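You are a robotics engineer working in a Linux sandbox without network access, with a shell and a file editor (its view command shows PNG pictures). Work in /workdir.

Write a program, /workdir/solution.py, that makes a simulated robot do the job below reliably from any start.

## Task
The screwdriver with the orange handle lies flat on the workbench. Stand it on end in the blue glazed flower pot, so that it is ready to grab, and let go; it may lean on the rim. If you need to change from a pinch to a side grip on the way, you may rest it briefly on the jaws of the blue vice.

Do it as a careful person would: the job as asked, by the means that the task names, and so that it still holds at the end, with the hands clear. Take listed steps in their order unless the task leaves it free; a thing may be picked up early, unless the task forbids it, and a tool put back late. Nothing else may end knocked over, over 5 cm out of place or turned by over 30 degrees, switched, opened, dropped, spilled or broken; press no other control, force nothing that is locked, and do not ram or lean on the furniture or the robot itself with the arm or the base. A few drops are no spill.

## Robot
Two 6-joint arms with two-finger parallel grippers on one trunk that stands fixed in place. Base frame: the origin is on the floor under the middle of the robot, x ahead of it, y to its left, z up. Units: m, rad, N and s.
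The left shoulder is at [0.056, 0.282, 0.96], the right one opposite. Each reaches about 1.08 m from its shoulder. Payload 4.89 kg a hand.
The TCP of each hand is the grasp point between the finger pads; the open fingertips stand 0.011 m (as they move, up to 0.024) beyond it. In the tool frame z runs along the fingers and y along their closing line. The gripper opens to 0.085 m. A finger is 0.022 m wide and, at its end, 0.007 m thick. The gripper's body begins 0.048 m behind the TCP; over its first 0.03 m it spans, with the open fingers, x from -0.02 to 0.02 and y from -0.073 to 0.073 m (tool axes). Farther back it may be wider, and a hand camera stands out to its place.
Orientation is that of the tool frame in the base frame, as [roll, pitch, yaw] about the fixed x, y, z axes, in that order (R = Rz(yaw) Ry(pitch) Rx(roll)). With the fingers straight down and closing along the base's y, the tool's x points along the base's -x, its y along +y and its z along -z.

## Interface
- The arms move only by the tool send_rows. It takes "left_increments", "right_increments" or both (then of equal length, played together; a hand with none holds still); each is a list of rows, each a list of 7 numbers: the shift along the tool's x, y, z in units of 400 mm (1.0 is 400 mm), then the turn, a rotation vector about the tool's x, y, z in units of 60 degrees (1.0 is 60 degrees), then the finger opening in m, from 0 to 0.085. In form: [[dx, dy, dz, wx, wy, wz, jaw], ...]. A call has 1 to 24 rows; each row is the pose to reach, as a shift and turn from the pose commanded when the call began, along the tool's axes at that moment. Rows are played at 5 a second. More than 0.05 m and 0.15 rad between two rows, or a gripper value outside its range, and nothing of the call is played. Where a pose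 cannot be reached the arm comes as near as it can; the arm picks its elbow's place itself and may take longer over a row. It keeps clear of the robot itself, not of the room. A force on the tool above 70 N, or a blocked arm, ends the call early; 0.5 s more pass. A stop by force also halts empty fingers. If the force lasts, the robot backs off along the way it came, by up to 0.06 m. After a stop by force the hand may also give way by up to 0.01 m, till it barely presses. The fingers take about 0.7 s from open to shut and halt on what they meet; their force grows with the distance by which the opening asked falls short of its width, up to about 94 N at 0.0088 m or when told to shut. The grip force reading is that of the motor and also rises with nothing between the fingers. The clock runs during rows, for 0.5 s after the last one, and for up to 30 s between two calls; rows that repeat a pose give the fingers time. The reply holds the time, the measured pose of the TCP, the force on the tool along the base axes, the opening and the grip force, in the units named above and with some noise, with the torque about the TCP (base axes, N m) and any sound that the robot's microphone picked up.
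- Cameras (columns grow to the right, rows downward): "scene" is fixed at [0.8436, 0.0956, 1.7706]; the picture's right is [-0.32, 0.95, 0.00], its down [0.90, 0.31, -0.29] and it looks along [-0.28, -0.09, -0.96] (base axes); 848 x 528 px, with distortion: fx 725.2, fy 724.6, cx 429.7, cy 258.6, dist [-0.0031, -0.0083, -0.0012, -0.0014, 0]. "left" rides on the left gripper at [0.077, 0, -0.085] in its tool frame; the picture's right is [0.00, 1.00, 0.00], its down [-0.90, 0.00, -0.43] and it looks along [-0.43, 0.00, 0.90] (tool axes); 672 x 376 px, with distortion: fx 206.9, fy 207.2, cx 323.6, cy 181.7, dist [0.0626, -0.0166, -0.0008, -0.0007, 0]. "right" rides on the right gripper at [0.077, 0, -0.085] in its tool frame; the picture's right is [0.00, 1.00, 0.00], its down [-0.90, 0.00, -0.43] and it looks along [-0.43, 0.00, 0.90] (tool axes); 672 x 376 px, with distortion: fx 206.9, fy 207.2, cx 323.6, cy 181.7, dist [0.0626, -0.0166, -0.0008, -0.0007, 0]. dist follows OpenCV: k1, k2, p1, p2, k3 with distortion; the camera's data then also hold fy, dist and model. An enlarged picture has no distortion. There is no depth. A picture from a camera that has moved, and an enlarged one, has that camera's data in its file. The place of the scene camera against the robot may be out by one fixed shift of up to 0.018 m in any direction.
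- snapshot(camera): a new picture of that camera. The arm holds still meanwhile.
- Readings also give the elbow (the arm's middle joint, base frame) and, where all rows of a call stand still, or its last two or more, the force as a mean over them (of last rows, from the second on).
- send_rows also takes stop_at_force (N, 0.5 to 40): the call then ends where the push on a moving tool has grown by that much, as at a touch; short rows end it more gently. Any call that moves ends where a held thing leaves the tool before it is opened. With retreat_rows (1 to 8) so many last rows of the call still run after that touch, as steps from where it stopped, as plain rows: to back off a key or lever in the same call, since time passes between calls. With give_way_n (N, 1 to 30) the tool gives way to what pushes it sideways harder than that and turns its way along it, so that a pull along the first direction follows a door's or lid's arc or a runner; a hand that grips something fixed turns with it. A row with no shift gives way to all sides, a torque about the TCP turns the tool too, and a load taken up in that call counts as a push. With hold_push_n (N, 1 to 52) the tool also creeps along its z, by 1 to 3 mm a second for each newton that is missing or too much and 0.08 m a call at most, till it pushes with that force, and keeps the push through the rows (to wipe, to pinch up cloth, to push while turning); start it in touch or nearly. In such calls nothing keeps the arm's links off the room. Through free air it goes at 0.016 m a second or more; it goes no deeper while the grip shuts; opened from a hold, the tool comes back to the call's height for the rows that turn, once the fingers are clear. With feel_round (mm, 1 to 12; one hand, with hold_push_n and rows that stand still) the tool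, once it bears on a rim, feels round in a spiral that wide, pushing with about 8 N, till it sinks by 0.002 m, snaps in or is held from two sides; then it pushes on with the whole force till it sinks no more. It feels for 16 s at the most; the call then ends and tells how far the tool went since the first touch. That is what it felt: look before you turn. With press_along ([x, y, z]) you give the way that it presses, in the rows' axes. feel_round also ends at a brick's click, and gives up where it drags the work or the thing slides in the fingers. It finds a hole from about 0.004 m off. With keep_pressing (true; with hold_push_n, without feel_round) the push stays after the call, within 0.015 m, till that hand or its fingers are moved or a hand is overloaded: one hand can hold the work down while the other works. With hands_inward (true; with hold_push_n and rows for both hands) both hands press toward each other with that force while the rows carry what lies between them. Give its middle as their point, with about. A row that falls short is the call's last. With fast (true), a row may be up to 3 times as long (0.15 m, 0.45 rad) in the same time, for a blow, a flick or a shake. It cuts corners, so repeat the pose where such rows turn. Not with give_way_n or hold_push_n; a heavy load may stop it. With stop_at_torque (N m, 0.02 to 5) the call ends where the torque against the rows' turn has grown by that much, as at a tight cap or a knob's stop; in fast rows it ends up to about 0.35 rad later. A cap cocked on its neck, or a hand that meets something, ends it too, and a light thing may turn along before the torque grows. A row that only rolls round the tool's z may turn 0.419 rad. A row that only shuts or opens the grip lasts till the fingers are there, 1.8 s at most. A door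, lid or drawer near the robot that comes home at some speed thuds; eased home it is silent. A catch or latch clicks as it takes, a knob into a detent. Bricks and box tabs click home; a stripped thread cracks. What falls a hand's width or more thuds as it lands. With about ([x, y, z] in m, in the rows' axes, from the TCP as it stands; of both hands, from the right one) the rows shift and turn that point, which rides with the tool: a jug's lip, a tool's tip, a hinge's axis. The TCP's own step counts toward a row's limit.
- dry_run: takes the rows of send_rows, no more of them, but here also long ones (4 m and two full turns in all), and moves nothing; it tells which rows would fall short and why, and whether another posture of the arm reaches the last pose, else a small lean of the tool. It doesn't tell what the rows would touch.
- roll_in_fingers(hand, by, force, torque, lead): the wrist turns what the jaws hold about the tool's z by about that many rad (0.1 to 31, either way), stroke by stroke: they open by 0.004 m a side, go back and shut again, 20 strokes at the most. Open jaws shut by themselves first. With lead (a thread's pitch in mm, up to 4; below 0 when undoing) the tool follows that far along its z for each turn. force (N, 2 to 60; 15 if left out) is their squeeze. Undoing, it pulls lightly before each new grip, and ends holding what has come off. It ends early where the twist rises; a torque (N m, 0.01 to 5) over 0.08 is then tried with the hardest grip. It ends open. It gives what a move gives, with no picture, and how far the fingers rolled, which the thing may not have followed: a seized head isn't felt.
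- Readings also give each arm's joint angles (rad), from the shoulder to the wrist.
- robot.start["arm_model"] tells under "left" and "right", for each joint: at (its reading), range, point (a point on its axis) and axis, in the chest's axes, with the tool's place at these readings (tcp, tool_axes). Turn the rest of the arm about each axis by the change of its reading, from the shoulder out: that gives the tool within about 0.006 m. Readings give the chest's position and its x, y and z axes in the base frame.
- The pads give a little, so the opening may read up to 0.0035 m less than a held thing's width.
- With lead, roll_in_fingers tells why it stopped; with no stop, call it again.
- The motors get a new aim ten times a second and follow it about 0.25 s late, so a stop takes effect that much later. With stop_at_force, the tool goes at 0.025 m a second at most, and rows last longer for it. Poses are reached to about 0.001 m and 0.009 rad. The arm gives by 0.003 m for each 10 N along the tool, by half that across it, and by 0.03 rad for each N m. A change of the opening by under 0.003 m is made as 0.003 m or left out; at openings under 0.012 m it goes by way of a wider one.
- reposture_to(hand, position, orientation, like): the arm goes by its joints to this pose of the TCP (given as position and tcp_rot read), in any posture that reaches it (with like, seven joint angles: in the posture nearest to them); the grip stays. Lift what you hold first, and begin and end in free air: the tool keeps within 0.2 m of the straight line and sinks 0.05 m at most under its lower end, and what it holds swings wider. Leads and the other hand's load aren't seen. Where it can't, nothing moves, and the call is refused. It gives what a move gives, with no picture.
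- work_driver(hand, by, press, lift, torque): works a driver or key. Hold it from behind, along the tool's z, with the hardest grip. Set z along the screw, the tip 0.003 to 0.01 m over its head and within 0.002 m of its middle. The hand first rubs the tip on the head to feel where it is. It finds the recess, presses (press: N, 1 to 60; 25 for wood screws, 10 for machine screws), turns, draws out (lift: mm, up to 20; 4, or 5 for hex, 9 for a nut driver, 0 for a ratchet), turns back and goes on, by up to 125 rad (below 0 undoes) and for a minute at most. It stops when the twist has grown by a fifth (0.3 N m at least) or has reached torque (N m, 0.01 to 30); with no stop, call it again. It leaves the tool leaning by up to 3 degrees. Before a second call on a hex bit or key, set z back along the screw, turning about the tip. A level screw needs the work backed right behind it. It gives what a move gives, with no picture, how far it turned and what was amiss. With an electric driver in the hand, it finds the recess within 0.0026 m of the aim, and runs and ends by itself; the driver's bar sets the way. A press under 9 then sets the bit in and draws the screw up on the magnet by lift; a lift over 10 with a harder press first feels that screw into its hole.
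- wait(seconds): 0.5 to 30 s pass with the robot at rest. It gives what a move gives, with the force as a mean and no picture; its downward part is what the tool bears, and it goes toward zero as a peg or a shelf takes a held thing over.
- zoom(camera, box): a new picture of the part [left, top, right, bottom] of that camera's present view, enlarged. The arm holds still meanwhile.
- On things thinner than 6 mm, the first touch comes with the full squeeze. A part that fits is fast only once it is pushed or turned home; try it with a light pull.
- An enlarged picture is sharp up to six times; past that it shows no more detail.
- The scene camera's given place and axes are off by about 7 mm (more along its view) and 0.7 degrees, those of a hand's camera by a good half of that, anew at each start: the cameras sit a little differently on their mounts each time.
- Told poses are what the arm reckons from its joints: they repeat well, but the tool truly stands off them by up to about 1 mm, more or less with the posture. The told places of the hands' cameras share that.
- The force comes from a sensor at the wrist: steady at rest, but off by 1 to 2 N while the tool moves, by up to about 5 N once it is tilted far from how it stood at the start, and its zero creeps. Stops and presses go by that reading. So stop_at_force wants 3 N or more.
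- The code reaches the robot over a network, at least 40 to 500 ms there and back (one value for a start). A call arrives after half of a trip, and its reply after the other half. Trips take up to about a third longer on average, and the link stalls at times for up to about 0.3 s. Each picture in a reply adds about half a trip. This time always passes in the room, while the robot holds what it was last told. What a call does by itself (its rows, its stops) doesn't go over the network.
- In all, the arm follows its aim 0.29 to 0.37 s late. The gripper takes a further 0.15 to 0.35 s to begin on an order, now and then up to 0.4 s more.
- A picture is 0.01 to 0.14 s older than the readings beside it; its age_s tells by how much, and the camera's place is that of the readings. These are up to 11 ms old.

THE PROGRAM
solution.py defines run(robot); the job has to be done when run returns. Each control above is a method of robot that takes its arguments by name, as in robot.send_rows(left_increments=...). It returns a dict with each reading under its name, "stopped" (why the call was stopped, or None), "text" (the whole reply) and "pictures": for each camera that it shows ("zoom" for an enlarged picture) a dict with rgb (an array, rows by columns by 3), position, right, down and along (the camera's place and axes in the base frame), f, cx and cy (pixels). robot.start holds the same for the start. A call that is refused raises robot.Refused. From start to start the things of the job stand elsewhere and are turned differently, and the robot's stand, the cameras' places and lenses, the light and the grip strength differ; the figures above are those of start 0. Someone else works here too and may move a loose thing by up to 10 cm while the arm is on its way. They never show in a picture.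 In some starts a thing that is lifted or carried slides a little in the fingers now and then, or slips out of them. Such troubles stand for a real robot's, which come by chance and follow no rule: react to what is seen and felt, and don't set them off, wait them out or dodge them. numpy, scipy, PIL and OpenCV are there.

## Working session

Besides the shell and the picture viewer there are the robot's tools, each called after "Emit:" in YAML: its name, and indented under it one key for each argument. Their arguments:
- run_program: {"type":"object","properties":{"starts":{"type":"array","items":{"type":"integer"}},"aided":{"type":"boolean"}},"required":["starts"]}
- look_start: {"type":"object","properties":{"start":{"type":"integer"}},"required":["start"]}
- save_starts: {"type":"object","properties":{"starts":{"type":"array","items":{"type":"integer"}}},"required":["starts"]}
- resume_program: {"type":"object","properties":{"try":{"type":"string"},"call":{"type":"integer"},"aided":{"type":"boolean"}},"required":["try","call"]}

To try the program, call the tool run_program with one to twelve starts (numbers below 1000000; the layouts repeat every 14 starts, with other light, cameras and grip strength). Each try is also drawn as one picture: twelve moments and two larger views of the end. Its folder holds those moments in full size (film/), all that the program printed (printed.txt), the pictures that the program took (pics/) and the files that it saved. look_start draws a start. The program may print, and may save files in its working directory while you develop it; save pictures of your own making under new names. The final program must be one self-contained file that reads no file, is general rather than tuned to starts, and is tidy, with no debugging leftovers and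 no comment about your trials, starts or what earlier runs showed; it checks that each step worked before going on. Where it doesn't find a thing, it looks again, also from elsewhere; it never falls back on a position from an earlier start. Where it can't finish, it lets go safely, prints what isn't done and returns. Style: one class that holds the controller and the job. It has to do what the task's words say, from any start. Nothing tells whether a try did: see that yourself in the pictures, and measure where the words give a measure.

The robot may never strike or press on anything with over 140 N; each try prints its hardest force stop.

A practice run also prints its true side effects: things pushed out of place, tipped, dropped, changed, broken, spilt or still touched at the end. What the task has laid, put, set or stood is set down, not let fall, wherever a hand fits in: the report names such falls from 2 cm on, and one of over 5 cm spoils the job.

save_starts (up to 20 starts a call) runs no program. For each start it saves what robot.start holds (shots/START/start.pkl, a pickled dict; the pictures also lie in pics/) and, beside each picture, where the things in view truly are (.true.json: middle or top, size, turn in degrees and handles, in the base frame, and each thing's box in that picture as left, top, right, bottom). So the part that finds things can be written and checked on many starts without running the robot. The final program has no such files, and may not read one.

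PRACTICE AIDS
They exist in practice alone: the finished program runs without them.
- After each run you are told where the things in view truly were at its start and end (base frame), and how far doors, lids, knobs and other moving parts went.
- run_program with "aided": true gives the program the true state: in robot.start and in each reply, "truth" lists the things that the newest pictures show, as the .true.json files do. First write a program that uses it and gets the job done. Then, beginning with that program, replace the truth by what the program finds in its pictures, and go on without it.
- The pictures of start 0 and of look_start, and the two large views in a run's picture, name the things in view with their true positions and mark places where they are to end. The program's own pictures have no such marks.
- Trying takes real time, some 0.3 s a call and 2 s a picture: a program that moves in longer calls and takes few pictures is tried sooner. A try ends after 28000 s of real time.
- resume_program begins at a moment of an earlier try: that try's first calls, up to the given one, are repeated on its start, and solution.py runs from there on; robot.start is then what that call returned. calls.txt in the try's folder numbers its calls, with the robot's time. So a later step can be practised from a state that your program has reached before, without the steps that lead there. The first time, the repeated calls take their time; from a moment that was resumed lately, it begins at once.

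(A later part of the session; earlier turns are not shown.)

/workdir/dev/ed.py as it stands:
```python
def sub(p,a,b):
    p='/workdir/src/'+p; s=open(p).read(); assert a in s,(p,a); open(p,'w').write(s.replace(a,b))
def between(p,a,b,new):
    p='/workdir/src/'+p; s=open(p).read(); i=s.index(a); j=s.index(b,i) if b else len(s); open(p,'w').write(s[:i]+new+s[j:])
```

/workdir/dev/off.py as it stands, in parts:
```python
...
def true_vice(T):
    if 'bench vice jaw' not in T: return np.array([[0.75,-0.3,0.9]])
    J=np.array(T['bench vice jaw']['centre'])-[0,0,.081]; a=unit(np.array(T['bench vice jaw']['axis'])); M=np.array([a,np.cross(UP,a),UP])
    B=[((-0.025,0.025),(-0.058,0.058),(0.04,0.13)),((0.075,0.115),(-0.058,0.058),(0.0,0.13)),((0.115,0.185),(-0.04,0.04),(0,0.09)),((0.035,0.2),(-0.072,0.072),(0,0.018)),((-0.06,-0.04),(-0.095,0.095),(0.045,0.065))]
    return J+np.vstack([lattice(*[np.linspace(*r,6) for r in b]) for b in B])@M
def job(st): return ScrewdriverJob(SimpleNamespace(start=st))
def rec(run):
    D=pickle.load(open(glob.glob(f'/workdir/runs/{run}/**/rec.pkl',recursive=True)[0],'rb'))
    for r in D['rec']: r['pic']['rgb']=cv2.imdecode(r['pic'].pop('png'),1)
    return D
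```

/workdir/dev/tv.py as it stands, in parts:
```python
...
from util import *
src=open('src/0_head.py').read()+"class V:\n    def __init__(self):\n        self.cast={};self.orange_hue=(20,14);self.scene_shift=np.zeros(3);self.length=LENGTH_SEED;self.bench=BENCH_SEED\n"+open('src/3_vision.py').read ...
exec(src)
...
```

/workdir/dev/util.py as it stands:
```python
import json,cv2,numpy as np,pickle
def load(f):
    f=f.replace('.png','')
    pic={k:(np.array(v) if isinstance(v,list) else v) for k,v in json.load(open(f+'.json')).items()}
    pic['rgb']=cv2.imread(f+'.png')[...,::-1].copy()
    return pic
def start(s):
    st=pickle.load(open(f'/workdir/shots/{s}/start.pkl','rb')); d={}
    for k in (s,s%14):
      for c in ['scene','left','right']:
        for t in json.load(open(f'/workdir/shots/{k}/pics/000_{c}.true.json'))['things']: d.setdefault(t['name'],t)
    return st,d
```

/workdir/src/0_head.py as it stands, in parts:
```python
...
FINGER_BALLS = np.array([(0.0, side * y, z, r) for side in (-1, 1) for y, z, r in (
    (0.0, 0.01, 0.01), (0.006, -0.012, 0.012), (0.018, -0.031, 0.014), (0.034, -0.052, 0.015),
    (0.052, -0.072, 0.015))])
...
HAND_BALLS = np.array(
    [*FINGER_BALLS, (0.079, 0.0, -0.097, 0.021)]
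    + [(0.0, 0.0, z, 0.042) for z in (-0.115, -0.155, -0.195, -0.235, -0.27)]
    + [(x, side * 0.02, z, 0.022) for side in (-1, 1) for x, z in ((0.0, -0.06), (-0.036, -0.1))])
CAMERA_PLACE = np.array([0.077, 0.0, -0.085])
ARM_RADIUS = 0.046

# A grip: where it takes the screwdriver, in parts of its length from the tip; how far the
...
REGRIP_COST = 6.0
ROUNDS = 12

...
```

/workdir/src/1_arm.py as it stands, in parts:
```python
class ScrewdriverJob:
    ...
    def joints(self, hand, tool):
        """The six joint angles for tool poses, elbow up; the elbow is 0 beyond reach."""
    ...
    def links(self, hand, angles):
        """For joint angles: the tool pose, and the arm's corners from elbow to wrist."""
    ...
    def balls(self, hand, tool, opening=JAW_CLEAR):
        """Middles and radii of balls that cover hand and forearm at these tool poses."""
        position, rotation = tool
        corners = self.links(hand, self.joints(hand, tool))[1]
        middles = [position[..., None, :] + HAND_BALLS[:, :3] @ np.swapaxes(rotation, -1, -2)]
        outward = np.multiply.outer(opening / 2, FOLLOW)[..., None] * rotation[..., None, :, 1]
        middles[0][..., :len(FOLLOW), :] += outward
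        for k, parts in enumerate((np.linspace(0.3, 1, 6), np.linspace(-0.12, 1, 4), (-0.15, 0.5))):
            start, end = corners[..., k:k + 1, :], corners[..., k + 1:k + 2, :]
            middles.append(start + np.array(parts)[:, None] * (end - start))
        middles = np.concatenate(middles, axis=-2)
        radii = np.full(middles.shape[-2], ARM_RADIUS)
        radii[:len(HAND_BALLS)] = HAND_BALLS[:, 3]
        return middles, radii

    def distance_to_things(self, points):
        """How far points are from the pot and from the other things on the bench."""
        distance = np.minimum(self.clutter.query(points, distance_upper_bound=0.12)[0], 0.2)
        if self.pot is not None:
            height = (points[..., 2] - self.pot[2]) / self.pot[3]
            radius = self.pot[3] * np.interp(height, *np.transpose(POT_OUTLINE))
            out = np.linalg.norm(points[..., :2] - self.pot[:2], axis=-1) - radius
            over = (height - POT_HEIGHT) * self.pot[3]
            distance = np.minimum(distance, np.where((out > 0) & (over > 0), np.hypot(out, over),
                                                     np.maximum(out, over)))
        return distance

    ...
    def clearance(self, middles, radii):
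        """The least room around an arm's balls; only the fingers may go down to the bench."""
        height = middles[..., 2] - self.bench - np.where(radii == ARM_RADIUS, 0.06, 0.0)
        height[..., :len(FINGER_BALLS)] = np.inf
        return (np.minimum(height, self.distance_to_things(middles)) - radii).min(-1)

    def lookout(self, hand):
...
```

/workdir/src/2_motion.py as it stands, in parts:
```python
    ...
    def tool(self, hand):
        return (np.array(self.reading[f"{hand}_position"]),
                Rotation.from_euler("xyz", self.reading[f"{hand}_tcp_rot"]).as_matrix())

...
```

```bash
cd /workdir/runs && cut -c1-220 014_start13/log.txt | head -120; echo; cut -c1-220 015_start23/log.txt | head -100
```

```text
SURVEY
  #1 pic 0 scene
  #2 pic 1 left
  #3 pic 2 right
locate_pot err [10.5 -8.3 -5.7  0.5] shift [11.9 -4.9  0. ]
stands_in_pot (np.False_, (array([0., 0., 0.], dtype=float32), array([0, 0, 0])))
PICK_UP
find_lying_driver grip err [10.  -8.7 -7.7] tip err [12.6 -8.9 -8. ] dL 3.4
plan_grip (22.13, 'left', 0.87, array([ 53., -10., -15.]))
  #4 t33.0 l n23 [0.9284, -0.1026, 1.0209] w0.0664 f0 F[1.2, 0.8, 0.0]  
  #5 pic 3 left
find_lying_driver grip err [ 0.  -4.2 -4.6] tip err [ 6.1 -3.9 -5.2] dL 7.8
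follow_pot err [-1.2 -3.6 -2.5  1.6]
  #6 t35.3 l n1 [0.9284, -0.1024, 1.0213] w0.0563 f0 F[1.1, 0.7, 0.3]  
  #7 t38.6 l n15 [0.9187, -0.1124, 0.973] w0.0563 f0 F[0.8, 0.2, 1.1] stopped in row 12 (left hand): TOUCH 
PRINT Starting over: the hand met something over the screwdriver.
GET_CLEAR
  #8 t41.2 l n8 [0.9103, -0.0877, 1.0889] w0.0563 f0 F[1.1, 0.3, 0.2]  
SURVEY
  #9 t46.5 l n22 [0.5207, 0.4215, 1.2486] w0.0563 f0 F[1.0, 0.5, 1.3]  
MOVED blue pot [0.919, -0.05, 0.885] [0.915, -0.054, 0.885] -93.0 -93.0
  #10 pic 4 scene
  #11 pic 5 left
  #12 pic 6 right
locate_pot err [10.9 -7.9 -6.1  0.2] shift [12.1 -4.7  0. ]
stands_in_pot (np.False_, (array([0., 0., 0.], dtype=float32), array([0, 0, 0])))
PICK_UP
find_lying_driver grip err [ 8.9 -8.9 -3.2] tip err [10.9 -9.2 -3.6] dL 2.5
plan_grip (23.82, 'right', 0.42, array([33.,  5., 15.]))
  #13 t50.2 l n2 [0.5209, 0.4215, 1.2486] w0.0563 f0 F[0.8, 0.9, 1.3]  
  #14 t55.5 r n21 [1.026, -0.1601, 1.0223] w0.0664 f0 F[0.9, -0.1, 1.0]  
  #15 pic 7 right
find_lying_driver grip err [-1.9 14.6 -4.4] tip err [ 5.9 13.7 -5. ] dL 9.9
  #16 pic 8 left
follow_pot err [10.9 -7.9 -6.1  0.2]
plan_grip None
PRINT Starting over: no hand can get at the screwdriver.
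GET_CLEAR
  #17 t58.5 r n7 [1.0242, -0.1707, 1.0641] w0.0664 f0 F[0.7, -0.1, 0.6]  {'right hand out of reach, approached as far as the arm can': 'row 4 (row 4: joint 3 at its end (1 is at the shoulder); short by 0.015 m and 0.0 ra
SURVEY
  #18 t63.7 r n21 [0.5188, -0.4189, 1.2489] w0.0664 f0 F[0.7, 0.0, 1.1]  
  #19 t65.0 l n2 [0.5206, 0.421, 1.2484] w0.0563 f0 F[0.7, 0.7, 0.7]  
  #20 pic 9 scene
  #21 pic 10 left
  #22 pic 11 right
locate_pot err [10.5 -7.9 -6.2  0.1] shift [11.6 -4.9  0. ]
stands_in_pot (np.False_, (array([0., 0., 0.], dtype=float32), array([0, 0, 0])))
PICK_UP
find_lying_driver grip err [ 9.8 -8.6 -8.1] tip err [12.5 -8.8 -8.5] dL 3.4
plan_grip (27.96, 'right', 0.42, array([33.,  5., 15.]))
  #23 t72.3 r n21 [1.0276, -0.1607, 1.0168] w0.0660 f0 F[0.4, -0.4, 0.8]  
  #24 pic 12 right
find_lying_driver grip err [-2.5 27.6 -5.2] tip err [  2.2 -18.6  -5.8] dL 7.9
  #25 pic 13 left
follow_pot err [10.5 -7.9 -6.2  0.1]
plan_grip (20.07, 'right', 0.3, array([23.,  0., 30.]))
  #26 t75.4 r n4 [1.0237, -0.1862, 1.0082] w0.0660 f0 F[0.7, 0.3, 0.6]  
  #27 pic 14 right
find_lying_driver grip err [-0.3 13.8 -1.6] tip err [ 7.7 14.1 -2.3] dL 10.2
  #28 pic 15 left
follow_pot err [10.5 -7.9 -6.2  0.1]
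plan_grip (33.94, 'right', 0.42, array([33.,  5., 15.]))
  #29 t78.4 r n4 [1.0193, -0.1378, 1.0233] w0.0664 f0 F[0.3, 0.1, 0.5]  
  #30 pic 16 right
find_lying_driver grip err [-1.2 13.1 -3. ] tip err [ 6.1 11.9 -3.7] dL 9.1
  #31 pic 17 left
follow_pot err [10.5 -7.9 -6.2  0.1]
  #32 t81.2 r n1 [1.0193, -0.1379, 1.0234] w0.0304 f0 F[0.6, 0.1, 0.4]  
  #33 t85.4 r n16 [1.0124, -0.1205, 0.95] w0.0304 f0 F[0.6, -0.1, 0.5]  
  #34 pic 18 right
  #35 t88.2 r n7 [1.0101, -0.113, 0.9187] w0.0304 f0 F[0.7, 0.1, 1.2]  
  #36 pic 19 right
  #37 t91.6 r n14 [1.0123, -0.1116, 0.9243] w0.0304 f0 F[0.4, 0.0, 0.7] stopped in row 11 (right hand): the arm was blocked (forearm on something outside) {'the right forearm leant on something, up to 75 N': '', 'hardest
  #38 t92.9 r n2 [1.0095, -0.1145, 0.9244] w0.0304 f0 F[0.6, 0.2, 0.4]  {'the right forearm leant on something, up to 7 N': '', 'hardest press of base, trunk or arm so far': '75 N', 'stops so far': 1}
  #39 t96.3 r n6 [1.0097, -0.1137, 0.9211] w0.0064 f0 F[0.7, -0.2, 0.5]  {'hardest press of base, trunk or arm so far': '75 N', 'stops so far': 1}
  #40 t98.1 r n2 [1.0097, -0.1137, 0.9212] w0.0000 f26 F[0.7, 0.0, 0.4]  {'hardest press of base, trunk or arm so far': '75 N', 'stops so far': 1}
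PRINT Starting over: the fingers did not shut on the screwdriver.
GET_CLEAR
  #41 t99.6 r n1 [1.0097, -0.1137, 0.9212] w0.0240 f0 F[0.8, -0.1, 0.6]  {'hardest press of base, trunk or arm so far': '75 N', 'stops so far': 1}
  #42 t102.2 r n8 [1.0095, -0.1403, 1.0362] w0.0240 f0 F[0.6, 0.0, 0.2]  {'hardest press of base, trunk or arm so far': '75 N', 'stops so far': 1}
SURVEY
  #43 t107.3 r n21 [0.5201, -0.4206, 1.2493] w0.0240 f0 F[0.8, -0.4, 0.9]  {'hardest press of base, trunk or arm so far': '75 N', 'stops so far': 1}
  #44 t108.7 l n2 [0.5204, 0.4211, 1.2484] w0.0563 f0 F[0.5, 0.9, 1.2]  {'hardest press of base, trunk or arm so far': '75 N', 'stops so far': 1}
  #45 pic 20 scene
  #46 pic 21 left
  #47 pic 22 right
locate_pot err [10.8 -7.9 -6.   0.1] shift [12.  -4.7  0. ]
stands_in_pot (np.False_, (array([0., 0., 0.], dtype=float32), array([0, 0, 0])))
PICK_UP
find_lying_driver grip err [ 8.7 -8.9 -3.1] tip err [10.6 -9.2 -3.5] dL 2.5
plan_grip (27.28, 'right', 0.42, array([33.,  5., 15.]))
  #48 t116.0 r n21 [1.0257, -0.1606, 1.0205] w0.0664 f0 F[0.3, 0.0, 0.6]  {'hardest press of base, trunk or arm so far': '75 N', 'stops so far': 1}
  #49 pic 23 right
find_lying_driver grip err [-2.2 14.5 -4.3] tip err [ 5.4 12.8 -5. ] dL 9.5
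  #50 pic 24 left
follow_pot err [10.8 -7.9 -6.   0.1]
plan_grip None
PRINT Starting over: no hand can get at the screwdriver.
GET_CLEAR
  #51 t118.9 r n7 [1.0243, -0.1714, 1.0627] w0.0664 f0 F[0.6, 0.2, 0.5]  {'right hand out of reach, approached as far as the arm can': 'row 4 (row 4: joint 3 at its end (1 is at the shoulder); short by 0.015 m and 0.0 ra
SURVEY
  #52 t124.0 r n21 [0.5198, -0.4197, 1.2486] w0.0664 f0 F[0.6, -0.2, 0.6]  {'hardest press of base, trunk or arm so far': '75 N', 'stops so far': 1}
  #53 t125.4 l n2 [0.5204, 0.4211, 1.2484] w0.0563 f0 F[0.4, 1.4, 0.6]  {'hardest press of base, trunk or arm so far': '75 N', 'stops so far': 1}
  #54 pic 25 scene
  #55 pic 26 left
  #56 pic 27 right
locate_pot err [10.4 -8.4 -6.3  0.1] shift [11.5 -5.3  0. ]
stands_in_pot (np.False_, (array([0., 0., 0.], dtype=float32), array([0, 0, 0])))
PICK_UP
find_lying_driver grip err [ 9.8 -9.  -8.4] tip err [12.8 -9.6 -8.8] dL 3.7
plan_grip (31.79, 'right', 0.42, array([33.,  5., 15.]))
  #57 t132.6 r n21 [1.0276, -0.1602, 1.0165] w0.0664 f0 F[0.4, -0.1, 0.6]  {'hardest press of base, trunk or arm so far': '75 N', 'stops so far': 1}
  #58 pic 28 right
find_lying_driver grip err [-1.5 20.6 -5.9] tip err [ 3.4 -2.6 -6.3] dL 4.9
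  #59 pic 29 left
follow_pot err [10.4 -8.4 -6.3  0.1]
plan_grip (18.73, 'right', 0.42, array([23.,  0., 30.]))
  #60 t135.6 r n4 [1.0121, -0.1779, 1.0073] w0.0664 f0 F[0.7, 0.6, 0.4]  {'hardest press of base, trunk or arm so far': '75 N', 'stops so far': 1}
  #61 pic 30 right
find_lying_driver grip err [-3.3 16.4 -5.9] tip err [ 8.3 16.6 -6.8] dL 14.8

SURVEY
  #1 t24.7 r n24 [0.5193, -0.4197, 1.2496] w0.0851 f0 F[-0.6, 0.7, 0.4]  
  #2 t25.7 r n1 [0.5195, -0.4196, 1.2495] w0.0851 f0 F[-0.4, 1.0, 0.7]  
  #3 pic 0 scene
  #4 pic 1 left
  #5 pic 2 right
locate_pot err [-0.2 -0.3 -2.6 -0.6] shift [-1.1 -8.4  0. ]
stands_in_pot (np.False_, (array([0., 0., 0.], dtype=float32), array([  0, 276,   0])))
PICK_UP
find_lying_driver grip err [ 1.8 -5.2 -4.7] tip err [ 2.4 -5.3 -4.9] dL 0.7
plan_grip (12.41, 'right', 0.42, array([13., -5.,  0.]))
  #6 t32.6 r n24 [0.9553, -0.391, 1.0318] w0.0663 f0 F[0.0, 0.1, -0.2]  
  #7 t33.7 r n1 [0.9553, -0.391, 1.0315] w0.0663 f0 F[0.0, -0.1, -0.5]  
  #8 pic 3 right
find_lying_driver grip err [-0.4 -0.3 -2.5] tip err [ 0.  -3.6 -2.7] dL 0.5
  #9 pic 4 left
follow_pot err [-0.2 -0.3 -2.6 -0.6]
  #10 t35.9 r n1 [0.9553, -0.3911, 1.0315] w0.0304 f0 F[-0.1, -0.3, -0.4]  
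  #11 t39.8 r n15 [0.9491, -0.3877, 0.9579] w0.0300 f0 F[-0.1, -0.4, 0.6]  
  #12 pic 5 right
  #13 t42.5 r n8 [0.9468, -0.3877, 0.9235] w0.0304 f0 F[0.1, 0.7, 0.3]  
  #14 pic 6 right
  #15 t44.8 r n14 [0.9462, -0.3869, 0.9162] w0.0300 f0 F[0.3, 2.1, -0.4] stopped in row 7 (right hand): TOUCH 
  #16 t46.0 r n2 [0.9466, -0.3871, 0.9175] w0.0300 f0 F[-0.8, 3.3, -0.2]  
  #17 t49.4 r n6 [0.9462, -0.3882, 0.9181] w0.0065 f0 F[0.8, 0.8, -0.5]  
  #18 t51.0 r n2 [0.9462, -0.3882, 0.9181] w0.0061 f22 F[0.7, 1.2, -0.5]  
  #19 pic 7 right
follow_held None est [-70.5   0.    1.9] 13.0 true [-70.6   0.2   3.1] 14.0 grip err [-0.1  0.1  1.2] tip err [0.1 4.1 3.8] dL 0.5 pot err [-0.2 -0.3 -2.6 -0.6]
  #20 t52.8 r n4 [0.9667, -0.3878, 0.9428] w0.0000 f20 F[0.3, 0.5, -0.4] stopped in row 4 (right hand): the held thing left the tool 
PRINT Starting over: the screwdriver slipped out of the fingers.
GET_CLEAR
  #21 t54.4 r n1 [0.9668, -0.388, 0.9428] w0.0239 f0 F[0.4, 0.4, -0.4]  
  #22 t56.9 r n8 [0.9642, -0.3885, 1.0523] w0.0239 f0 F[-0.1, 0.1, -0.4]  {'right hand out of reach, approached as far as the arm can': 'row 8 (row 8: joint 3 at its end (1 is at the shoulder); short by 0.009 m and 0.0 r
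SURVEY
  #23 t62.5 r n24 [0.5384, -0.427, 1.259] w0.0239 f0 F[-0.1, -0.2, 0.1]  
  #24 t63.9 r n2 [0.5201, -0.4206, 1.2494] w0.0239 f0 F[-0.7, -0.1, 0.7]  
MOVED cross screwdriver [0.932, -0.391, 0.904] [0.935, -0.392, 0.904] 4.0 5.0
  #25 pic 8 scene
  #26 pic 9 left
  #27 pic 10 right
locate_pot err [ 0.  -0.3 -1.4 -0.9] shift [-1.  -8.1  0. ]
stands_in_pot (np.False_, (array([0., 0., 0.], dtype=float32), array([  0, 285,   0])))
PICK_UP
find_lying_driver grip err [ 2.8 -5.2 -3.5] tip err [ 3.9 -0.6 -3.5] dL 2.0
plan_grip (11.36, 'right', 0.42, array([13.,  0.,  0.]))
  #28 t70.9 r n24 [0.9604, -0.3932, 1.0319] w0.0659 f0 F[-0.2, -0.5, -0.6]  
  #29 t72.0 r n1 [0.9602, -0.3933, 1.0324] w0.0659 f0 F[-0.4, 0.1, -0.2]  
  #30 pic 11 right
find_lying_driver grip err [ 1.1 -0.3 -1.1] tip err [ 0.8  2.4 -1.1] dL -0.1
  #31 pic 12 left
follow_pot err [ 0.  -0.3 -1.4 -0.9]
  #32 t74.2 r n1 [0.9602, -0.3933, 1.0324] w0.0300 f0 F[-0.2, 0.1, -0.4]  
  #33 t78.0 r n15 [0.9535, -0.3897, 0.9605] w0.0300 f0 F[0.0, 0.6, 0.3]  
  #34 pic 13 right
  #35 t80.7 r n8 [0.951, -0.3897, 0.9248] w0.0300 f0 F[0.0, 0.0, 0.0]  
  #36 pic 14 right
  #37 t82.5 r n14 [0.9511, -0.3894, 0.9236] w0.0304 f0 F[-0.5, -0.3, 0.9] stopped in row 4 (right hand): TOUCH 
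  #38 t83.8 r n2 [0.9506, -0.3906, 0.9244] w0.0300 f0 F[-0.1, 0.8, 0.0]  
  #39 t87.3 r n6 [0.9506, -0.3907, 0.9245] w0.0055 f0 F[-0.1, 0.3, -0.2]  
  #40 t88.9 r n2 [0.9505, -0.3905, 0.9247] w0.0051 f23 F[-0.3, 0.9, 0.6]  
  #41 pic 15 right
follow_held None est [-70.3  -0.    2. ] 13.0 true [-72.8  -2.9   9.4] 14.1 grip err [ 1.6 -2.8  7.7] tip err [ 0.9  7.9 10.5] dL -0.1 pot err [ 0.  -0.3 -1.4 -0.9]
  #42 t90.8 r n4 [0.9682, -0.3802, 0.95] w0.0051 f22 F[-0.5, 0.1, -0.4]  
  #43 pic 16 right
follow_held None est [-70.3  -0.    2. ] 13.0 true [-72.7  -1.7   9.7] 14.1 grip err [ 1.2 -1.6  8. ] tip err [ 0.7  6.5 10.8] dL -0.1 pot err [ 0.  -0.3 -1.4 -0.9]
SET_IN_POT
LAY_DOWN
plan_grip (2.52, 'right', 0.78, array([3., 0., 0.]))
plan_grip (2.53, 'right', 0.78, array([3., 0., 0.]))
plan_grip (3.72, 'right', 0.78, array([13.,  0., 15.]))
plan_grip (2.67, 'left', 0.78, array([43.,  0., 15.]))
plan_grip (0.69, 'right', 0.78, array([43.,  0.,  0.]))
plan_grip (0.65, 'right', 0.78, array([43.,  0.,  0.]))
plan_grip (14.14, 'right', 0.3, array([ 23.,  -5., -15.]))
plan_grip (0.65, 'right', 0.78, array([43.,  0.,  0.]))
plan_grip (1.0, 'right', 0.78, array([33.,  0.,  0.]))
plan_grip (1.0, 'right', 0.78, array([33.,  0.,  0.]))
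plan_grip (2.39, 'right', 0.78, array([13.,  0.,  0.]))
plan_grip (2.54, 'right', 0.78, array([3., 0., 0.]))
  #44 t94.6 r n11 [0.9487, -0.3023, 0.9916] w0.0000 f20 F[-0.7, -0.2, 0.4] stopped in row 6 (right hand): the held thing left the tool 
PRINT Starting over: the screwdriver slipped out of the fingers.
GET_CLEAR
  #45 t96.0 r n1 [0.9488, -0.3023, 0.9913] w0.0239 f0 F[-0.7, -0.2, 0.3]  
  #46 t97.8 r n8 [0.9475, -0.3023, 1.0573] w0.0239 f0 F[-0.5, 0.5, 0.0]  {'right hand out of reach, approached as far as the arm can': 'row 5 (row 5: joint 3 at its end (1 is at the shoulder); short by 0.008 m and 0.0 ra
SURVEY
  #47 t103.1 r n22 [0.5198, -0.4198, 1.2495] w0.0239 f0 F[-0.5, -0.3, 0.0]  
MOVED cross screwdriver [0.953, -0.383, 0.929] [0.956, -0.34, 0.904] 3.0 17.0
  #48 pic 17 scene
  #49 pic 18 left
  #50 pic 19 right
locate_pot err [ 0.1 -0.5 -1.4 -0.9] shift [-1.  -8.1  0. ]
stands_in_pot (np.False_, (array([0., 0., 0.], dtype=float32), array([  0, 279,   0])))
PICK_UP
find_lying_driver grip err [ 2.7 -3.9  1.2] tip err [ 3.7 -5.3  1. ] dL 0.7
plan_grip (3.74, 'right', 0.78, array([23.,  0.,  0.]))
  #51 t110.0 r n24 [0.9103, -0.3586, 1.0371] w0.0655 f0 F[-0.4, -0.3, 0.2]  
  #52 pic 20 right
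find_lying_driver grip err [1.4 0.2 3.1] tip err [-0.5 -3.3  3.1] dL -3.5
  #53 pic 21 left
follow_pot err [ 0.1 -0.5 -1.4 -1.3]
```

```bash
cd /workdir/dev && cat > fa.py <<'E'
from off import *
D=rec('014_start13'); J=job(D['start']); r=D['rec'][19]; J.reading=r['r']; T=r['T']
tl=J.tool('right'); print(tl[0], r['r']['right_joint angles'], r['r']['right_elbow']); a=J.joints('right',tl); print(a); C=J.links('right',a)[1]; print(C)
for k,t in T.items(): print(k,{a:b for a,b in t.items() if a not in('name','box')})
V=true_vice(T); print(V.min(0),V.max(0))
for k in range(3):
    P=C[k]+np.linspace(-.2,1.2,15)[:,None]*(C[k+1]-C[k]); d,i=cKDTree(V).query(P); print(k,d.round(3), V[i[np.argmin(d)]], P[np.argmin(d)])
E
python3 fa.py; ls ../runs/014_start13 ../runs/014_start13/film; grep -n "forearm" ../runs/014_start13/log.txt | cut -c1-250
```

```text
[ 1.01  -0.113  0.919] [0.14, 1.155, 0.0, 0.56, 2.244, 1.415, -2.892] [0.4439, -0.3591, 1.1319]
[ 0.14   1.156  0.56   2.244  1.415 -2.892]
[[ 0.445 -0.366  1.132]
 [ 0.829 -0.312  1.075]
 [ 0.81  -0.179  1.075]
 [ 0.896 -0.167  1.125]]
cross screwdriver {'centre': [0.995, -0.118, 0.895], 'size': [0.192, 0.032, 0.029], 'yaw': 7.0, 'tilt': 0, 'foot_top_z': [0.88, 0.909], 'handles': [[0.942, -0.124, 0.894]]}
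blue pot {'top': [0.915, -0.054, 0.885], 'size': [0.051, 0.051], 'yaw': -93.0}
bench vice handle {'centre': [0.764, -0.326, 0.935], 'handles': [[0.767, -0.386, 0.935]], 'moves': 'turns', 'axis': [0.99, 0.11, 0.0], 'pivot': [0.788, -0.324, 0.935], 'now': 0.0, 'shut_open': [0.0, 360.0]}
bench vice jaw {'centre': [0.813, -0.321, 0.961], 'moves': 'slides', 'axis': [0.99, 0.11, 0.0], 'now': 0.0, 'shut_open': [-0.02, 0.052]}
glazed flower pot {'centre': [0.915, -0.054, 0.925], 'size': [0.109, 0.109, 0.089], 'yaw': -93.0, 'tilt': 0, 'foot_top_z': [0.88, 0.97]}
oak offcut {'centre': [1.085, -0.041, 0.91], 'size': [0.11, 0.04, 0.06], 'yaw': -84.0, 'tilt': 0, 'foot_top_z': [0.88, 0.94]}
rusty gate hinge {'centre': [1.105, -0.225, 0.891], 'size': [0.171, 0.05, 0.022], 'yaw': -84.0, 'tilt': 0, 'foot_top_z': [0.88, 0.902]}
wire brush {'centre': [1.207, -0.058, 0.9], 'size': [0.266, 0.03, 0.04], 'yaw': -84.0, 'tilt': 0, 'foot_top_z': [0.88, 0.92], 'handles': [[1.199, 0.018, 0.913]]}
pine board {'centre': [1.094, 0.152, 0.889], 'size': [0.24, 0.13, 0.018], 'yaw': -84.0, 'tilt': 0, 'foot_top_z': [0.88, 0.898]}
spanner {'centre': [0.856, 0.216, 0.884], 'size': [0.169, 0.029, 0.009], 'yaw': 6.0, 'tilt': 1, 'foot_top_z': [0.878, 0.889], 'handles': [[0.857, 0.216, 0.884]]}
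garden pressure sprayer relief button {'centre': [1.241, -0.275, 1.142], 'handles': [[1.241, -0.275, 1.148]], 'moves': 'slides', 'axis': [0.0, 0.0, -1.0], 'now': -0.0, 'shut_open': [0.0, 0.006]}
garden pressure sprayer {'centre': [1.271, -0.337, 1.033], 'size': [0.183, 0.178, 0.305], 'yaw': -84.0, 'tilt': 0, 'foot_top_z': [0.88, 1.185]}
waxing sponge {'centre': [1.37, -0.07, 0.896], 'corners': [[1.404, -0.029, 0.883], [1.318, -0.054, 0.883], [1.335, -0.112, 0.883], [1.421, -0.087, 0.897]], 'top_z': 0.912}
open wax tin {'centre': [1.046, 0.322, 0.893], 'size': [0.08, 0.08, 0.026], 'yaw': -84.0, 'tilt': 0, 'foot_top_z': [0.88, 0.906]}
[ 0.743 -0.422  0.88 ] [ 1.02  -0.227  1.01 ]
0 [0.436 0.399 0.363 0.327 0.29  0.252 0.215 0.178 0.143 0.111 0.084 0.071 0.065 0.062 0.054] [ 0.902 -0.299  1.01 ] [ 0.906 -0.301  1.063]
1 [0.065 0.065 0.065 0.065 0.065 0.066 0.065 0.067 0.071 0.078 0.086 0.095 0.106 0.117 0.128] [ 0.824 -0.285  1.01 ] [ 0.825 -0.285  1.075]
2 [0.099 0.102 0.106 0.109 0.113 0.117 0.122 0.125 0.128 0.131 0.135 0.14  0.144 0.148 0.152] [ 0.802 -0.264  1.01 ] [ 0.793 -0.181  1.065]
../runs/014_start13:
calls.txt
film
film.png
log.txt
pics
printed.txt
rec.pkl
solution.py

../runs/014_start13/film:
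00_0s.png
01_25s.png
02_39s.png
03_64s.png
04_78s.png
05_107s.png
06_124s.png
07_146s.png
08_172s.png
09_201s.png
10_223s.png
11_244s.png
73:  #37 t91.6 r n14 [1.0123, -0.1116, 0.9243] w0.0304 f0 F[0.4, 0.0, 0.7] stopped in row 11 (right hand): the arm was blocked (forearm on something outside) {'the right forearm leant on something, up to 75 N': '', 'hardest press of base, trunk or ar
74:  #38 t92.9 r n2 [1.0095, -0.1145, 0.9244] w0.0304 f0 F[0.6, 0.2, 0.4]  {'the right forearm leant on something, up to 7 N': '', 'hardest press of base, trunk or arm so far': '75 N', 'stops so far': 1}
156:  #82 t171.8 r n6 [1.0115, -0.1119, 0.9151] w0.0064 f0 F[0.9, -0.5, 0.8]  {'the right forearm leant on something, up to 8 N': '', 'hardest press of base, trunk or arm so far': '75 N', 'stops so far': 1}
157:  #83 t173.6 r n2 [1.0116, -0.1119, 0.916] w0.0000 f24 F[0.8, -0.2, 1.2]  {'the right forearm leant on something, up to 13 N': '', 'hardest press of base, trunk or arm so far': '75 N', 'stops so far': 1}
160:  #84 t175.1 r n1 [1.0112, -0.1116, 0.9156] w0.0240 f0 F[0.4, 0.3, 0.9]  {'the right forearm leant on something, up to 11 N': '', 'hardest press of base, trunk or arm so far': '75 N', 'stops so far': 1}
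161:  #85 t177.7 r n8 [1.0086, -0.1377, 1.0287] w0.0240 f0 F[0.7, 0.0, 0.4]  {'the right forearm leant on something, up to 11 N': '', 'hardest press of base, trunk or arm so far': '75 N', 'stops so far': 1}
```

```bash
cd /workdir/dev && cp -r ../src ../src_bak3 && python3 - <<'E'
from ed import *
sub('0_head.py','ARM_RADIUS = 0.046\n','''# Balls on the forearm and the two links of the wrist: where along each link, and their radius.
ARM_BALLS = ((np.linspace(0.3, 1, 6), 0.078), ((0.5, 1.0), 0.07), ((0.5,), 0.055))
''')
sub('0_head.py','ROUNDS = 12','ROUNDS = 25')
between('1_arm.py','        for k, parts in enumerate((np.linspace(0.3','    def distance_to_things','''        radii = list(HAND_BALLS[:, 3])
        for k, (parts, radius) in enumerate(ARM_BALLS):
            start, end = corners[..., k:k + 1, :], corners[..., k + 1:k + 2, :]
            middles.append(start + np.array(parts)[:, None] * (end - start))
            radii += [radius] * len(parts)
        return np.concatenate(middles, axis=-2), np.array(radii)

''')
between('1_arm.py','        height = middles[..., 2] - self.bench - np.where','        return (np.minimum(height','''        height = middles[..., 2] - self.bench
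        height[..., :len(FINGER_BALLS)] = np.inf
        height[..., len(HAND_BALLS):] -= 0.03
''')
E
time python3 mc.py 30 0.06 $(cd ../runs; ls -d 012_* 011_start11 011_start12)
```

```text
012_start10 [ 0.85  -0.053] -72 9.8 right (0.42, 33, 180, 0) 0.1
012_start10 [ 0.98  -0.035] -75 7.1 left (0.87, 43, -10, 15) 0.1
012_start10 [ 0.875 -0.054] -66 10.8 right (0.42, 13, 180, 15) 0.1
012_start10 [ 0.873 -0.087] -69 10.0 right (0.78, 23, 180, 15) 0.1
012_start10 [ 0.89  -0.054] -66 7.6 left (0.87, 43, 10, -15) 0.1
012_start13 [ 0.985 -0.126] 6 8.5 left (0.87, 53, -10, -15) 0.1
012_start13 [ 1.001 -0.146] 1 13.0 right (0.87, 53, -10, -15) 0.1
012_start13 [ 1.005 -0.134] 6 14.3 right (0.87, 53, -10, -15) 0.1
012_start13 [ 1.01  -0.117] 3 inf None None 0.1
012_start13 [ 1.013 -0.129] 5 inf None None 0.1
012_start13 [ 0.988 -0.146] 1 7.1 right (0.87, 43, -5, 15) 0.1
012_start13 [ 1.006 -0.138] 4 18.9 right (0.87, 53, -10, -15) 0.1
012_start13 [ 0.998 -0.208] 3 16.1 right (0.7, 23, 10, -15) 0.1
012_start18 [ 0.882 -0.136] -14 9.9 left (0.87, 53, -10, 0) 0.1
012_start18 [ 0.871 -0.107] -13 11.4 right (0.15, 13, 0, 15) 0.1
012_start20 [ 0.978 -0.056] 90 12.4 right (0.42, 3, 0, -30) 0.1
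012_start21 [ 1.011 -0.161] 13 7.3 right (0.78, 23, -5, -15) 0.1
420 fail 2 regrip 17 roll Counter({0: 340, -15: 55, 15: 22, -30: 1}) slant Counter({43: 228, 23: 56, 33: 53, 3: 37, 13: 27, 53: 17}) Counter({0.78: 378, 0.87: 28, 0.7: 8, 0.42: 3, 0.15: 1}) t [0.1 0.4]
real	0m35.044s
user	1m8.469s
sys	0m0.347s
```

```bash
cd /workdir/runs && cut -c1-200 015_start23/log.txt | grep -v '^plan_grip' | sed -n 88,330p | grep -vE '^  #[0-9]+ t' 
```

```text
  #56 pic 22 right
  #58 pic 23 right
  #63 pic 24 right
follow_held None est [-3.   1.4 16.8] 23.0 true [-2.7  1.1 15. ] 23.2 grip err [ 0.4 -0.2 -1.9] tip err [ 1.4 -2.2 -1.4] dL 0.3 pot err [ 0.1 -0.5 -1.4 -1.3]
  #65 pic 25 right
follow_held None est [-2.9  1.1 16.5] 23.1 true [-2.9 -0.  15.2] 23.1 grip err [ 0.7 -1.  -1.2] tip err [ 1.5 -2.6 -1.1] dL 0.3 pot err [ 0.1 -0.5 -1.4 -1.3]
SET_IN_POT
PRINT Starting over: the screwdriver slipped out of the fingers.
GET_CLEAR
SURVEY
MOVED cross screwdriver [0.921, -0.32, 0.928] [1.033, -0.201, 0.904] 18.0 87.0
  #70 pic 26 scene
  #71 pic 27 left
  #72 pic 28 right
locate_pot err [ 0.5 -0.8 -1.  -1.4] shift [-0.6 -8.3  0. ]
stands_in_pot (np.False_, (array([0., 0., 0.], dtype=float32), array([  0, 270,   0])))
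PICK_UP
find_lying_driver grip err [ 3.9 -2.5 -3. ] tip err [ 3.1 -1.6 -3.3] dL 1.2
  #74 pic 29 right
find_lying_driver grip err [ 4.2  2.1 -4.8] tip err [ 3.3  3.6 -5.1] dL 1.9
  #75 pic 30 left
follow_pot err [ 0.5 -0.8 -1.  -1.4]
  #78 pic 31 right
PRINT Starting over: the hand met something over the screwdriver.
GET_CLEAR
SURVEY
  #82 pic 32 scene
  #83 pic 33 left
  #84 pic 34 right
locate_pot err [-0.2 -0.3 -1.1 -1.3] shift [-1.4 -8.   0. ]
stands_in_pot (np.False_, (array([0., 0., 0.], dtype=float32), array([  0, 255,   0])))
PICK_UP
find_lying_driver grip err [ 3.  -2.3 -3.1] tip err [ 2.  -1.3 -3.4] dL 1.2
MOVED oak offcut [1.074, -0.239, 0.919] [1.077, -0.24, 0.919] -90.0 -88.0
  #86 pic 35 right
find_lying_driver grip err [ 5.6 -2.1 -4.4] tip err [ 4.4  0.8 -4.8] dL 3.7
  #87 pic 36 left
follow_pot err [-0.2 -0.3 -1.1 -1.3]
  #90 pic 37 right
  #92 pic 38 right
  #97 pic 39 right
follow_held None est [-72.7  -0.    6.2] 13.0 true [-70.4  -0.1   4.4] 13.4 grip err [ 1.1 -2.  -1.8] tip err [2.8 1.  0.3] dL 3.7 pot err [-0.2 -0.3 -1.1 -1.3]
  #99 pic 40 right
follow_held None est [-72.7  -0.    6.2] 13.0 true [-70.   -0.3   5. ] 12.7 grip err [ 1.  -2.5 -1.2] tip err [ 2.9  0.3 -1.4] dL 3.7 pot err [-0.2 -0.3 -1.1 -1.3]
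SET_IN_POT
LAY_DOWN
  #102 pic 41 right
LET_GO  est [-72.7  -0.    6.2] 13.0 true [-70.1  -1.1   3.2] 13.7 grip err [ 1.1 -2.  -3.3] tip err [ 1.2  1.  -1.6] dL 3.7 pot err [-0.2 -0.3 -1.1 -1.3]
SEAT lean 86 tip [ -21.4 -190.     4.6]
PRINT Starting over: the pot can't be reached with this grip.
GET_CLEAR
SURVEY
MOVED cross screwdriver [0.888, -0.222, 0.905] [0.883, -0.222, 0.904] 88.0 87.0
  #107 pic 42 scene
  #108 pic 43 left
  #109 pic 44 right
locate_pot err [ 0.1 -0.3 -1.1 -1.3] shift [-0.9 -8.1  0. ]
stands_in_pot (np.False_, (array([0., 0., 0.], dtype=float32), array([  0, 276,   0])))
PICK_UP
find_lying_driver grip err [ 2.3 -3.7 -3.2] tip err [-1.8 -2.4 -3.3] dL 1.5
  #111 pic 45 right
find_lying_driver grip err [ 2.2  1.8 -5.5] tip err [-0.6  4.2 -5.7] dL 2.9
  #112 pic 46 left
follow_pot err [ 0.1 -0.3 -1.1 -1.3]
  #115 pic 47 right
  #117 pic 48 right
  #122 pic 49 right
follow_held None est [-3.5  1.9 15.8] 33.0 true [-4.7  0.4 13.7] 32.6 grip err [ 1.5  2.1 -1.2] tip err [-1.9  1.3 -2.1] dL -0.9 pot err [ 0.1 -0.3 -1.1 -1.3]
  #124 pic 50 right
follow_held None est [-3.4  2.  16. ] 33.0 true [-4.1  0.1 13.5] 32.9 grip err [ 1.9  1.8 -1.8] tip err [-1.4  1.1 -1.9] dL -0.9 pot err [ 0.1 -0.3 -1.1 -1.3]
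SET_IN_POT
PRINT Starting over: the screwdriver slipped out of the fingers.
GET_CLEAR
SURVEY
MOVED cross screwdriver [0.924, -0.222, 0.929] [0.991, -0.14, 0.904] 88.0 119.0
  #129 pic 51 scene
  #130 pic 52 left
  #131 pic 53 right
locate_pot err [ 0.1 -0.2 -1.3 -1.3] shift [-0.9 -7.9  0. ]
stands_in_pot (np.False_, (array([0., 0., 0.], dtype=float32), array([  0, 273,   0])))
PICK_UP
find_lying_driver grip err [ 2.9 -3.4  1.4] tip err [ 2.2 -2.4  1.1] dL 1.5
  #133 pic 54 right
find_lying_driver grip err [-0.1  0.  -0.6] tip err [ 1.6  0.2 -0.9] dL -0.9
  #134 pic 55 left
follow_pot err [ 0.1 -0.2 -1.3 -1.3]
  #137 pic 56 right
  #139 pic 57 right
  #144 pic 58 right
follow_held None est [60.7  1.7 47.8] -157.0 true [60.9  0.9 47. ] -157.9 grip err [-0.5 -0.4 -1. ] tip err [-0.3  0.   1.5] dL 0.2 pot err [ 0.1 -0.2 -1.3 -1.3]
  #146 pic 59 right
follow_held None est [60.1  1.5 48.7] -157.8 true [61.   1.3 47.7] -158.2 grip err [-0.   0.4 -1.3] tip err [0.5 0.9 0. ] dL 0.2 pot err [ 0.1 -0.2 -1.3 -1.3]
SET_IN_POT
LAY_DOWN
  #149 pic 60 right
LET_GO  est [60.1  1.5 48.7] -157.8 true [61.3  0.1 46.8] -158.8 grip err [-1.3 -0.5 -2.3] tip err [-2.1 -0.5  0.3] dL 0.2 pot err [ 0.1 -0.2 -1.3 -1.3]
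SEAT lean 86 tip [ -94.5 -212.     2.5]
PRINT Starting over: the pot can't be reached with this grip.
GET_CLEAR
SURVEY
  #154 pic 61 scene
  #155 pic 62 left
  #156 pic 63 right
locate_pot err [ 0.1 -0.4 -1.2 -1.4] shift [-0.9 -8.3  0. ]
stands_in_pot (np.False_, (array([0., 0., 0.], dtype=float32), array([  0, 276,   0])))
PICK_UP
find_lying_driver grip err [ 1.7 -3.9  1.2] tip err [-1.2 -6.8  1.3] dL -1.3
  #158 pic 64 right
find_lying_driver grip err [ 1.7  0.9 -1.1] tip err [-0.6 -1.3 -1. ] dL -0.9
  #159 pic 65 left
follow_pot err [ 0.1 -0.4 -1.2 -1.4]
  #162 pic 66 right
  #164 pic 67 right
  #169 pic 68 right
follow_held None est [ 0.1  1.5 14.8] 3.0 true [ 1.2 -0.2 12.1] 3.0 grip err [ 2.  -0.1 -2.7] tip err [-0.9 -1.1 -2.8] dL 0.9 pot err [ 0.1 -0.4 -1.2 -1.4]
  #171 pic 69 right
follow_held None est [ 0.2  1.8 14.8] 3.0 true [ 1.1  0.  11.8] 4.0 grip err [ 2.   0.2 -3. ] tip err [-1.  -0.7 -0.3] dL 0.9 pot err [ 0.1 -0.4 -1.2 -1.4]
SET_IN_POT
PRINT Starting over: the screwdriver slipped out of the fingers.
GET_CLEAR
SURVEY
MOVED cross screwdriver [0.882, -0.264, 0.928] [0.914, -0.202, 0.904] 121.0 137.0
  #176 pic 70 scene
  #177 pic 71 left
  #178 pic 72 right
locate_pot err [ 0.4 -0.5 -1.2 -1.3] shift [-0.7 -8.4  0. ]
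stands_in_pot (np.False_, (array([0., 0., 0.], dtype=float32), array([  0, 279,   0])))
PICK_UP
find_lying_driver grip err [ 2.2 -4.3  1.3] tip err [-0.3 -6.7  1.3] dL 0.3
  #180 pic 73 right
find_lying_driver grip err [0.2 1.8 3. ] tip err [-0.3 -2.6  3.2] dL -3.4
  #181 pic 74 left
follow_pot err [ 0.4 -0.5 -1.2 -1.3]
  #184 pic 75 right
  #186 pic 76 right
  #191 pic 77 right
follow_held None est [-0.1  1.7 20.4] 3.0 true [ 0.2 -0.5 18.5] 3.2 grip err [ 2.   1.8 -1.2] tip err [ 0.2 -0.9 -1.5] dL -0.5 pot err [ 0.4 -0.5 -1.2 -1.3]
  #193 pic 78 right
follow_held None est [ 0.1  1.7 20.2] 3.0 true [ 0.2 -0.2 17.7] 4.2 grip err [ 1.7  1.8 -1.9] tip err [-0.1 -0.7  0.7] dL -0.5 pot err [ 0.4 -0.5 -1.2 -1.3]
SET_IN_POT
PRINT Starting over: the screwdriver slipped out of the fingers.
GET_CLEAR
SURVEY
MOVED cross screwdriver [0.914, -0.242, 0.928] [0.943, -0.138, 0.901] 139.0 163.0
  #198 pic 79 scene
  #199 pic 80 left
  #200 pic 81 right
locate_pot err [-0.1 -0.5 -1.  -1.3] shift [-1.2 -8.3  0. ]
stands_in_pot (np.False_, (array([0., 0., 0.], dtype=float32), array([  0, 282,   0])))
PICK_UP
find_lying_driver grip err [ 1.3 -5.3 -0.2] tip err [ 0.5 -5.   1.6] dL 0.9
  #202 pic 82 right
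find_lying_driver grip err [-8.3  1.2 -2.2] tip err [ 277.1 -103.1   -0.3] dL 0.3
  #203 pic 83 left
follow_pot err [-0.1 -0.5 -1.  -1.3]
  #205 pic 84 right
```

```bash
cd /workdir/runs && for d in 011_* 012_* 015_*; do echo -n "$d: "; grep -E 'w0\.0(2[5-9]|3[0-4])[0-9] f[1-9][0-9]' $d/log.txt | sed -E 's/.* (w0[.0-9]+) f([0-9]+) .*/\2/' | uniq | head -12 | tr '\n' ' '; echo " slips $(grep -c 'left the tool' $d/log.txt)"; done; grep -B3 -E 'left the tool' 015_start23/log.txt | grep -E '^  #[0-9]+ t' | cut -c1-150; cat 015_start23/printed.txt | tail -20
```

```text
011_start0: 90 89 86 78 79  slips 0
011_start1: 38 37 38 37 38  slips 0
011_start11: 95 94 95 94  slips 0
011_start12: 43 44 42 40 39 40 39 40 39  slips 0
011_start2: 86 85 86 85  slips 0
011_start3: 83 77 76 77 76  slips 2
011_start4: 85 84 87 85 84  slips 0
011_start5: 25 24 25 26  slips 0
011_start6: 35 34 32 36 35 36 35 36 35 36 35 36  slips 2
011_start7: 32 31 32  slips 0
011_start8: 67  slips 2
011_start9: 68 69 68 66 65  slips 0
012_start10: 22 23  slips 0
012_start13:  slips 0
012_start14: 67 68 67  slips 0
012_start15: 35  slips 0
012_start16: 60 58  slips 1
012_start17: 80 72 73 80  slips 1
012_start18: 52 53 46 47  slips 0
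012_start19: 51 52 51  slips 0
012_start20: 68 61 60 70 67  slips 2
012_start21: 48 47 44 40 49 50 49 47  slips 2
012_start22: 41 42 41 42 41 42 41  slips 0
012_start23:  slips 0
015_start23: 22 24 25 22 23 22 25 24 25 24 25 24  slips 7
  #18 t51.0 r n2 [0.9462, -0.3882, 0.9181] w0.0061 f22 F[0.7, 1.2, -0.5]  
  #20 t52.8 r n4 [0.9667, -0.3878, 0.9428] w0.0000 f20 F[0.3, 0.5, -0.4] stopped in row 4 (right hand): the held thing left the tool 
  #44 t94.6 r n11 [0.9487, -0.3023, 0.9916] w0.0000 f20 F[-0.7, -0.2, 0.4] stopped in row 6 (right hand): the held thing left the tool 
  #66 t133.2 r n23 [0.9433, -0.185, 0.9938] w0.0000 f20 F[-0.5, 0.0, 0.4] stopped in row 11 (right hand): the held thing left the tool 
  #125 t231.6 r n16 [0.9475, -0.1841, 1.0058] w0.0000 f20 F[-1.9, 0.5, 0.8] stopped in row 6 (right hand): the held thing left the tool 
  #172 t311.0 r n18 [0.9625, -0.1816, 0.9825] w0.0011 f2 F[-0.7, -0.1, 0.1] stopped in row 6 (right hand): the held thing left the tool 
  #194 t345.5 r n17 [0.9792, -0.1642, 0.9982] w0.0000 f20 F[-0.5, 0.2, 0.2] stopped in row 6 (right hand): the held thing left the tool 
  #219 t384.0 r n24 [0.9811, -0.1132, 1.0219] w0.0000 f20 F[0.6, -0.4, -0.9] stopped in row 5 (right hand): the held thing left the tool 
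Starting over: the screwdriver slipped out of the fingers.
Starting over: the screwdriver slipped out of the fingers.
Starting over: the screwdriver slipped out of the fingers.
Starting over: the hand met something over the screwdriver.
Starting over: the pot can't be reached with this grip.
Starting over: the screwdriver slipped out of the fingers.
Starting over: the pot can't be reached with this grip.
Starting over: the screwdriver slipped out of the fingers.
Starting over: the screwdriver slipped out of the fingers.
Starting over: the screwdriver slipped out of the fingers.
Starting over: row 1 steps farther than a row can; nothing moved.
Not done: the screwdriver was not seen standing in the pot.
```

```bash
cd /workdir/dev && python3 mv.py 015_start23:82,84,85,86,29,31 && cut -c1-200 ../runs/015_start23/log.txt | tail -42
```

```text
follow_held None est [-3.3 -0.  14.7] 43.0 true [ 5.  -1.6 19.4] -144.6 grip err [-9.1  2.8 -1.7] tip err [ 255.7 -146.3   -0.5] dL 0.9 pot err [ 0.1 -0.6 -0.9 -1.4]
SET_IN_POT
  #244 t424.5 r n24 [0.94, -0.0243, 1.1379] w0.0293 f25 F[-0.6, 0.2, -0.4]  {'right hand out of reach, approached as far as the arm can': 'row 20 (row 20: joint 3 at its end (1 is at the shoulder); sh
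PRINT Starting over: row 1 steps farther than a row can; nothing moved.
GET_CLEAR
  #245 t425.9 r n1 [0.9395, -0.0237, 1.1384] w0.0293 f25 F[-1.0, 0.0, -0.5]  
SURVEY
  #246 t431.5 r n24 [0.5691, -0.4176, 1.1855] w0.0289 f24 F[-0.9, 0.2, 0.3]  
  #247 t433.2 r n4 [0.5204, -0.4199, 1.2501] w0.0289 f25 F[-0.8, -0.4, -0.6]  
  #248 pic 101 scene
  #249 pic 102 left
  #250 pic 103 right
locate_pot err [ 0.2 -0.5 -0.9 -1.4] shift [-1.  -8.3  0. ]
SET_IN_POT
  #251 t439.6 r n24 [0.9089, -0.023, 1.1499] w0.0283 f24 F[-1.8, 0.4, -0.1]  
  #252 t440.8 r n2 [0.9101, 0.0048, 1.1488] w0.0283 f25 F[-1.9, -0.3, 0.4]  
  #253 pic 104 right
follow_held None est [-3.3 -0.  14.7] 43.0 true [ 4.6 -1.  21.1] -144.5 grip err [ 4.3 -4.8  7.9] tip err [-114.1  169.1 -211.8] dL 0.9 pot err [ 0.2 -0.5 -0.9 -1.4]
follow_pot err [ 1.8  2.   0.7 -0.4]
line_up [285.  60.]
  #254 t442.6 r n3 [0.9117, 0.0075, 1.1508] w0.0283 f25 F[-1.6, 0.5, -0.3]  
  #255 pic 105 right
follow_held None est [-3.3 -0.  14.7] 43.0 true [ 5.  -1.2 20.4] -144.8 grip err [ 3.2 -4.5  8.4] tip err [ -58.1  164.7 -236.7] dL 0.9 pot err [ 1.8  2.   0.7 -0.4]
  #256 t446.2 r n12 [0.9121, 0.0075, 1.0945] w0.0283 f25 F[-1.5, 0.4, 0.1]  
  #257 pic 106 right
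follow_held None est [-3.3 -0.  14.7] 43.0 true [ 4.7 -0.2 22. ] -147.9 grip err [ 1.7 -5.5  9.1] tip err [ -68.8  159.3 -235.9] dL 0.9 pot err [ 1.6  1.7  1.9 -0.5]
  #258 t448.9 r n8 [0.9124, 0.0078, 1.0546] w0.0283 f25 F[-0.7, 0.8, 0.7]  
  #259 pic 107 right
follow_held None est [-3.3 -0.  14.7] 43.0 true [ 4.7 -0.9 20.9] -144.5 grip err [ 2.6 -4.7  8.6] tip err [ -58.2  163.3 -237.6] dL 0.9 pot err [ 2.2  1.6  0.3 -0.2]
  #260 t454.9 r n24 [0.913, 0.0078, 1.023] w0.0283 f25 F[-1.4, 0.0, 1.2] stopped in row 24 (right hand): TOUCH 
  #261 pic 108 right
LET_GO  est [-3.3 -0.  14.7] 43.0 true [ 4.6 -1.  21.4] -144.5 grip err [ 2.2 -4.7  9. ] tip err [ -58.6  163.3 -237.2] dL 0.9 pot err [ 3.   3.8 -1.5  0.1]
SEAT lean 141 tip [  54.8 -136.1  233.3]
  #262 t458.4 r n10 [0.9131, 0.0078, 1.0225] w0.0655 f0 F[-1.8, 0.6, 0.1]  
  #263 t460.6 r n7 [0.8774, -0.0065, 1.1191] w0.0655 f0 F[-1.3, 0.2, 0.4]  
MOVED cross screwdriver [0.937, -0.013, 1.049] [1.001, -0.028, 0.91] -63.0 -4.0
  #264 pic 109 right
PRINT Not done: the screwdriver was not seen standing in the pot.
GET_CLEAR
  #265 t462.1 r n2 [0.8749, -0.0145, 1.1358] w0.0655 f0 F[-1.9, 0.4, 0.3]  
  #266 t466.4 r n17 [0.5202, -0.4208, 1.248] w0.0655 f0 F[-0.5, 0.0, -0.2]  
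END lean 92 tip [192.7 -90.3  22.9]
```

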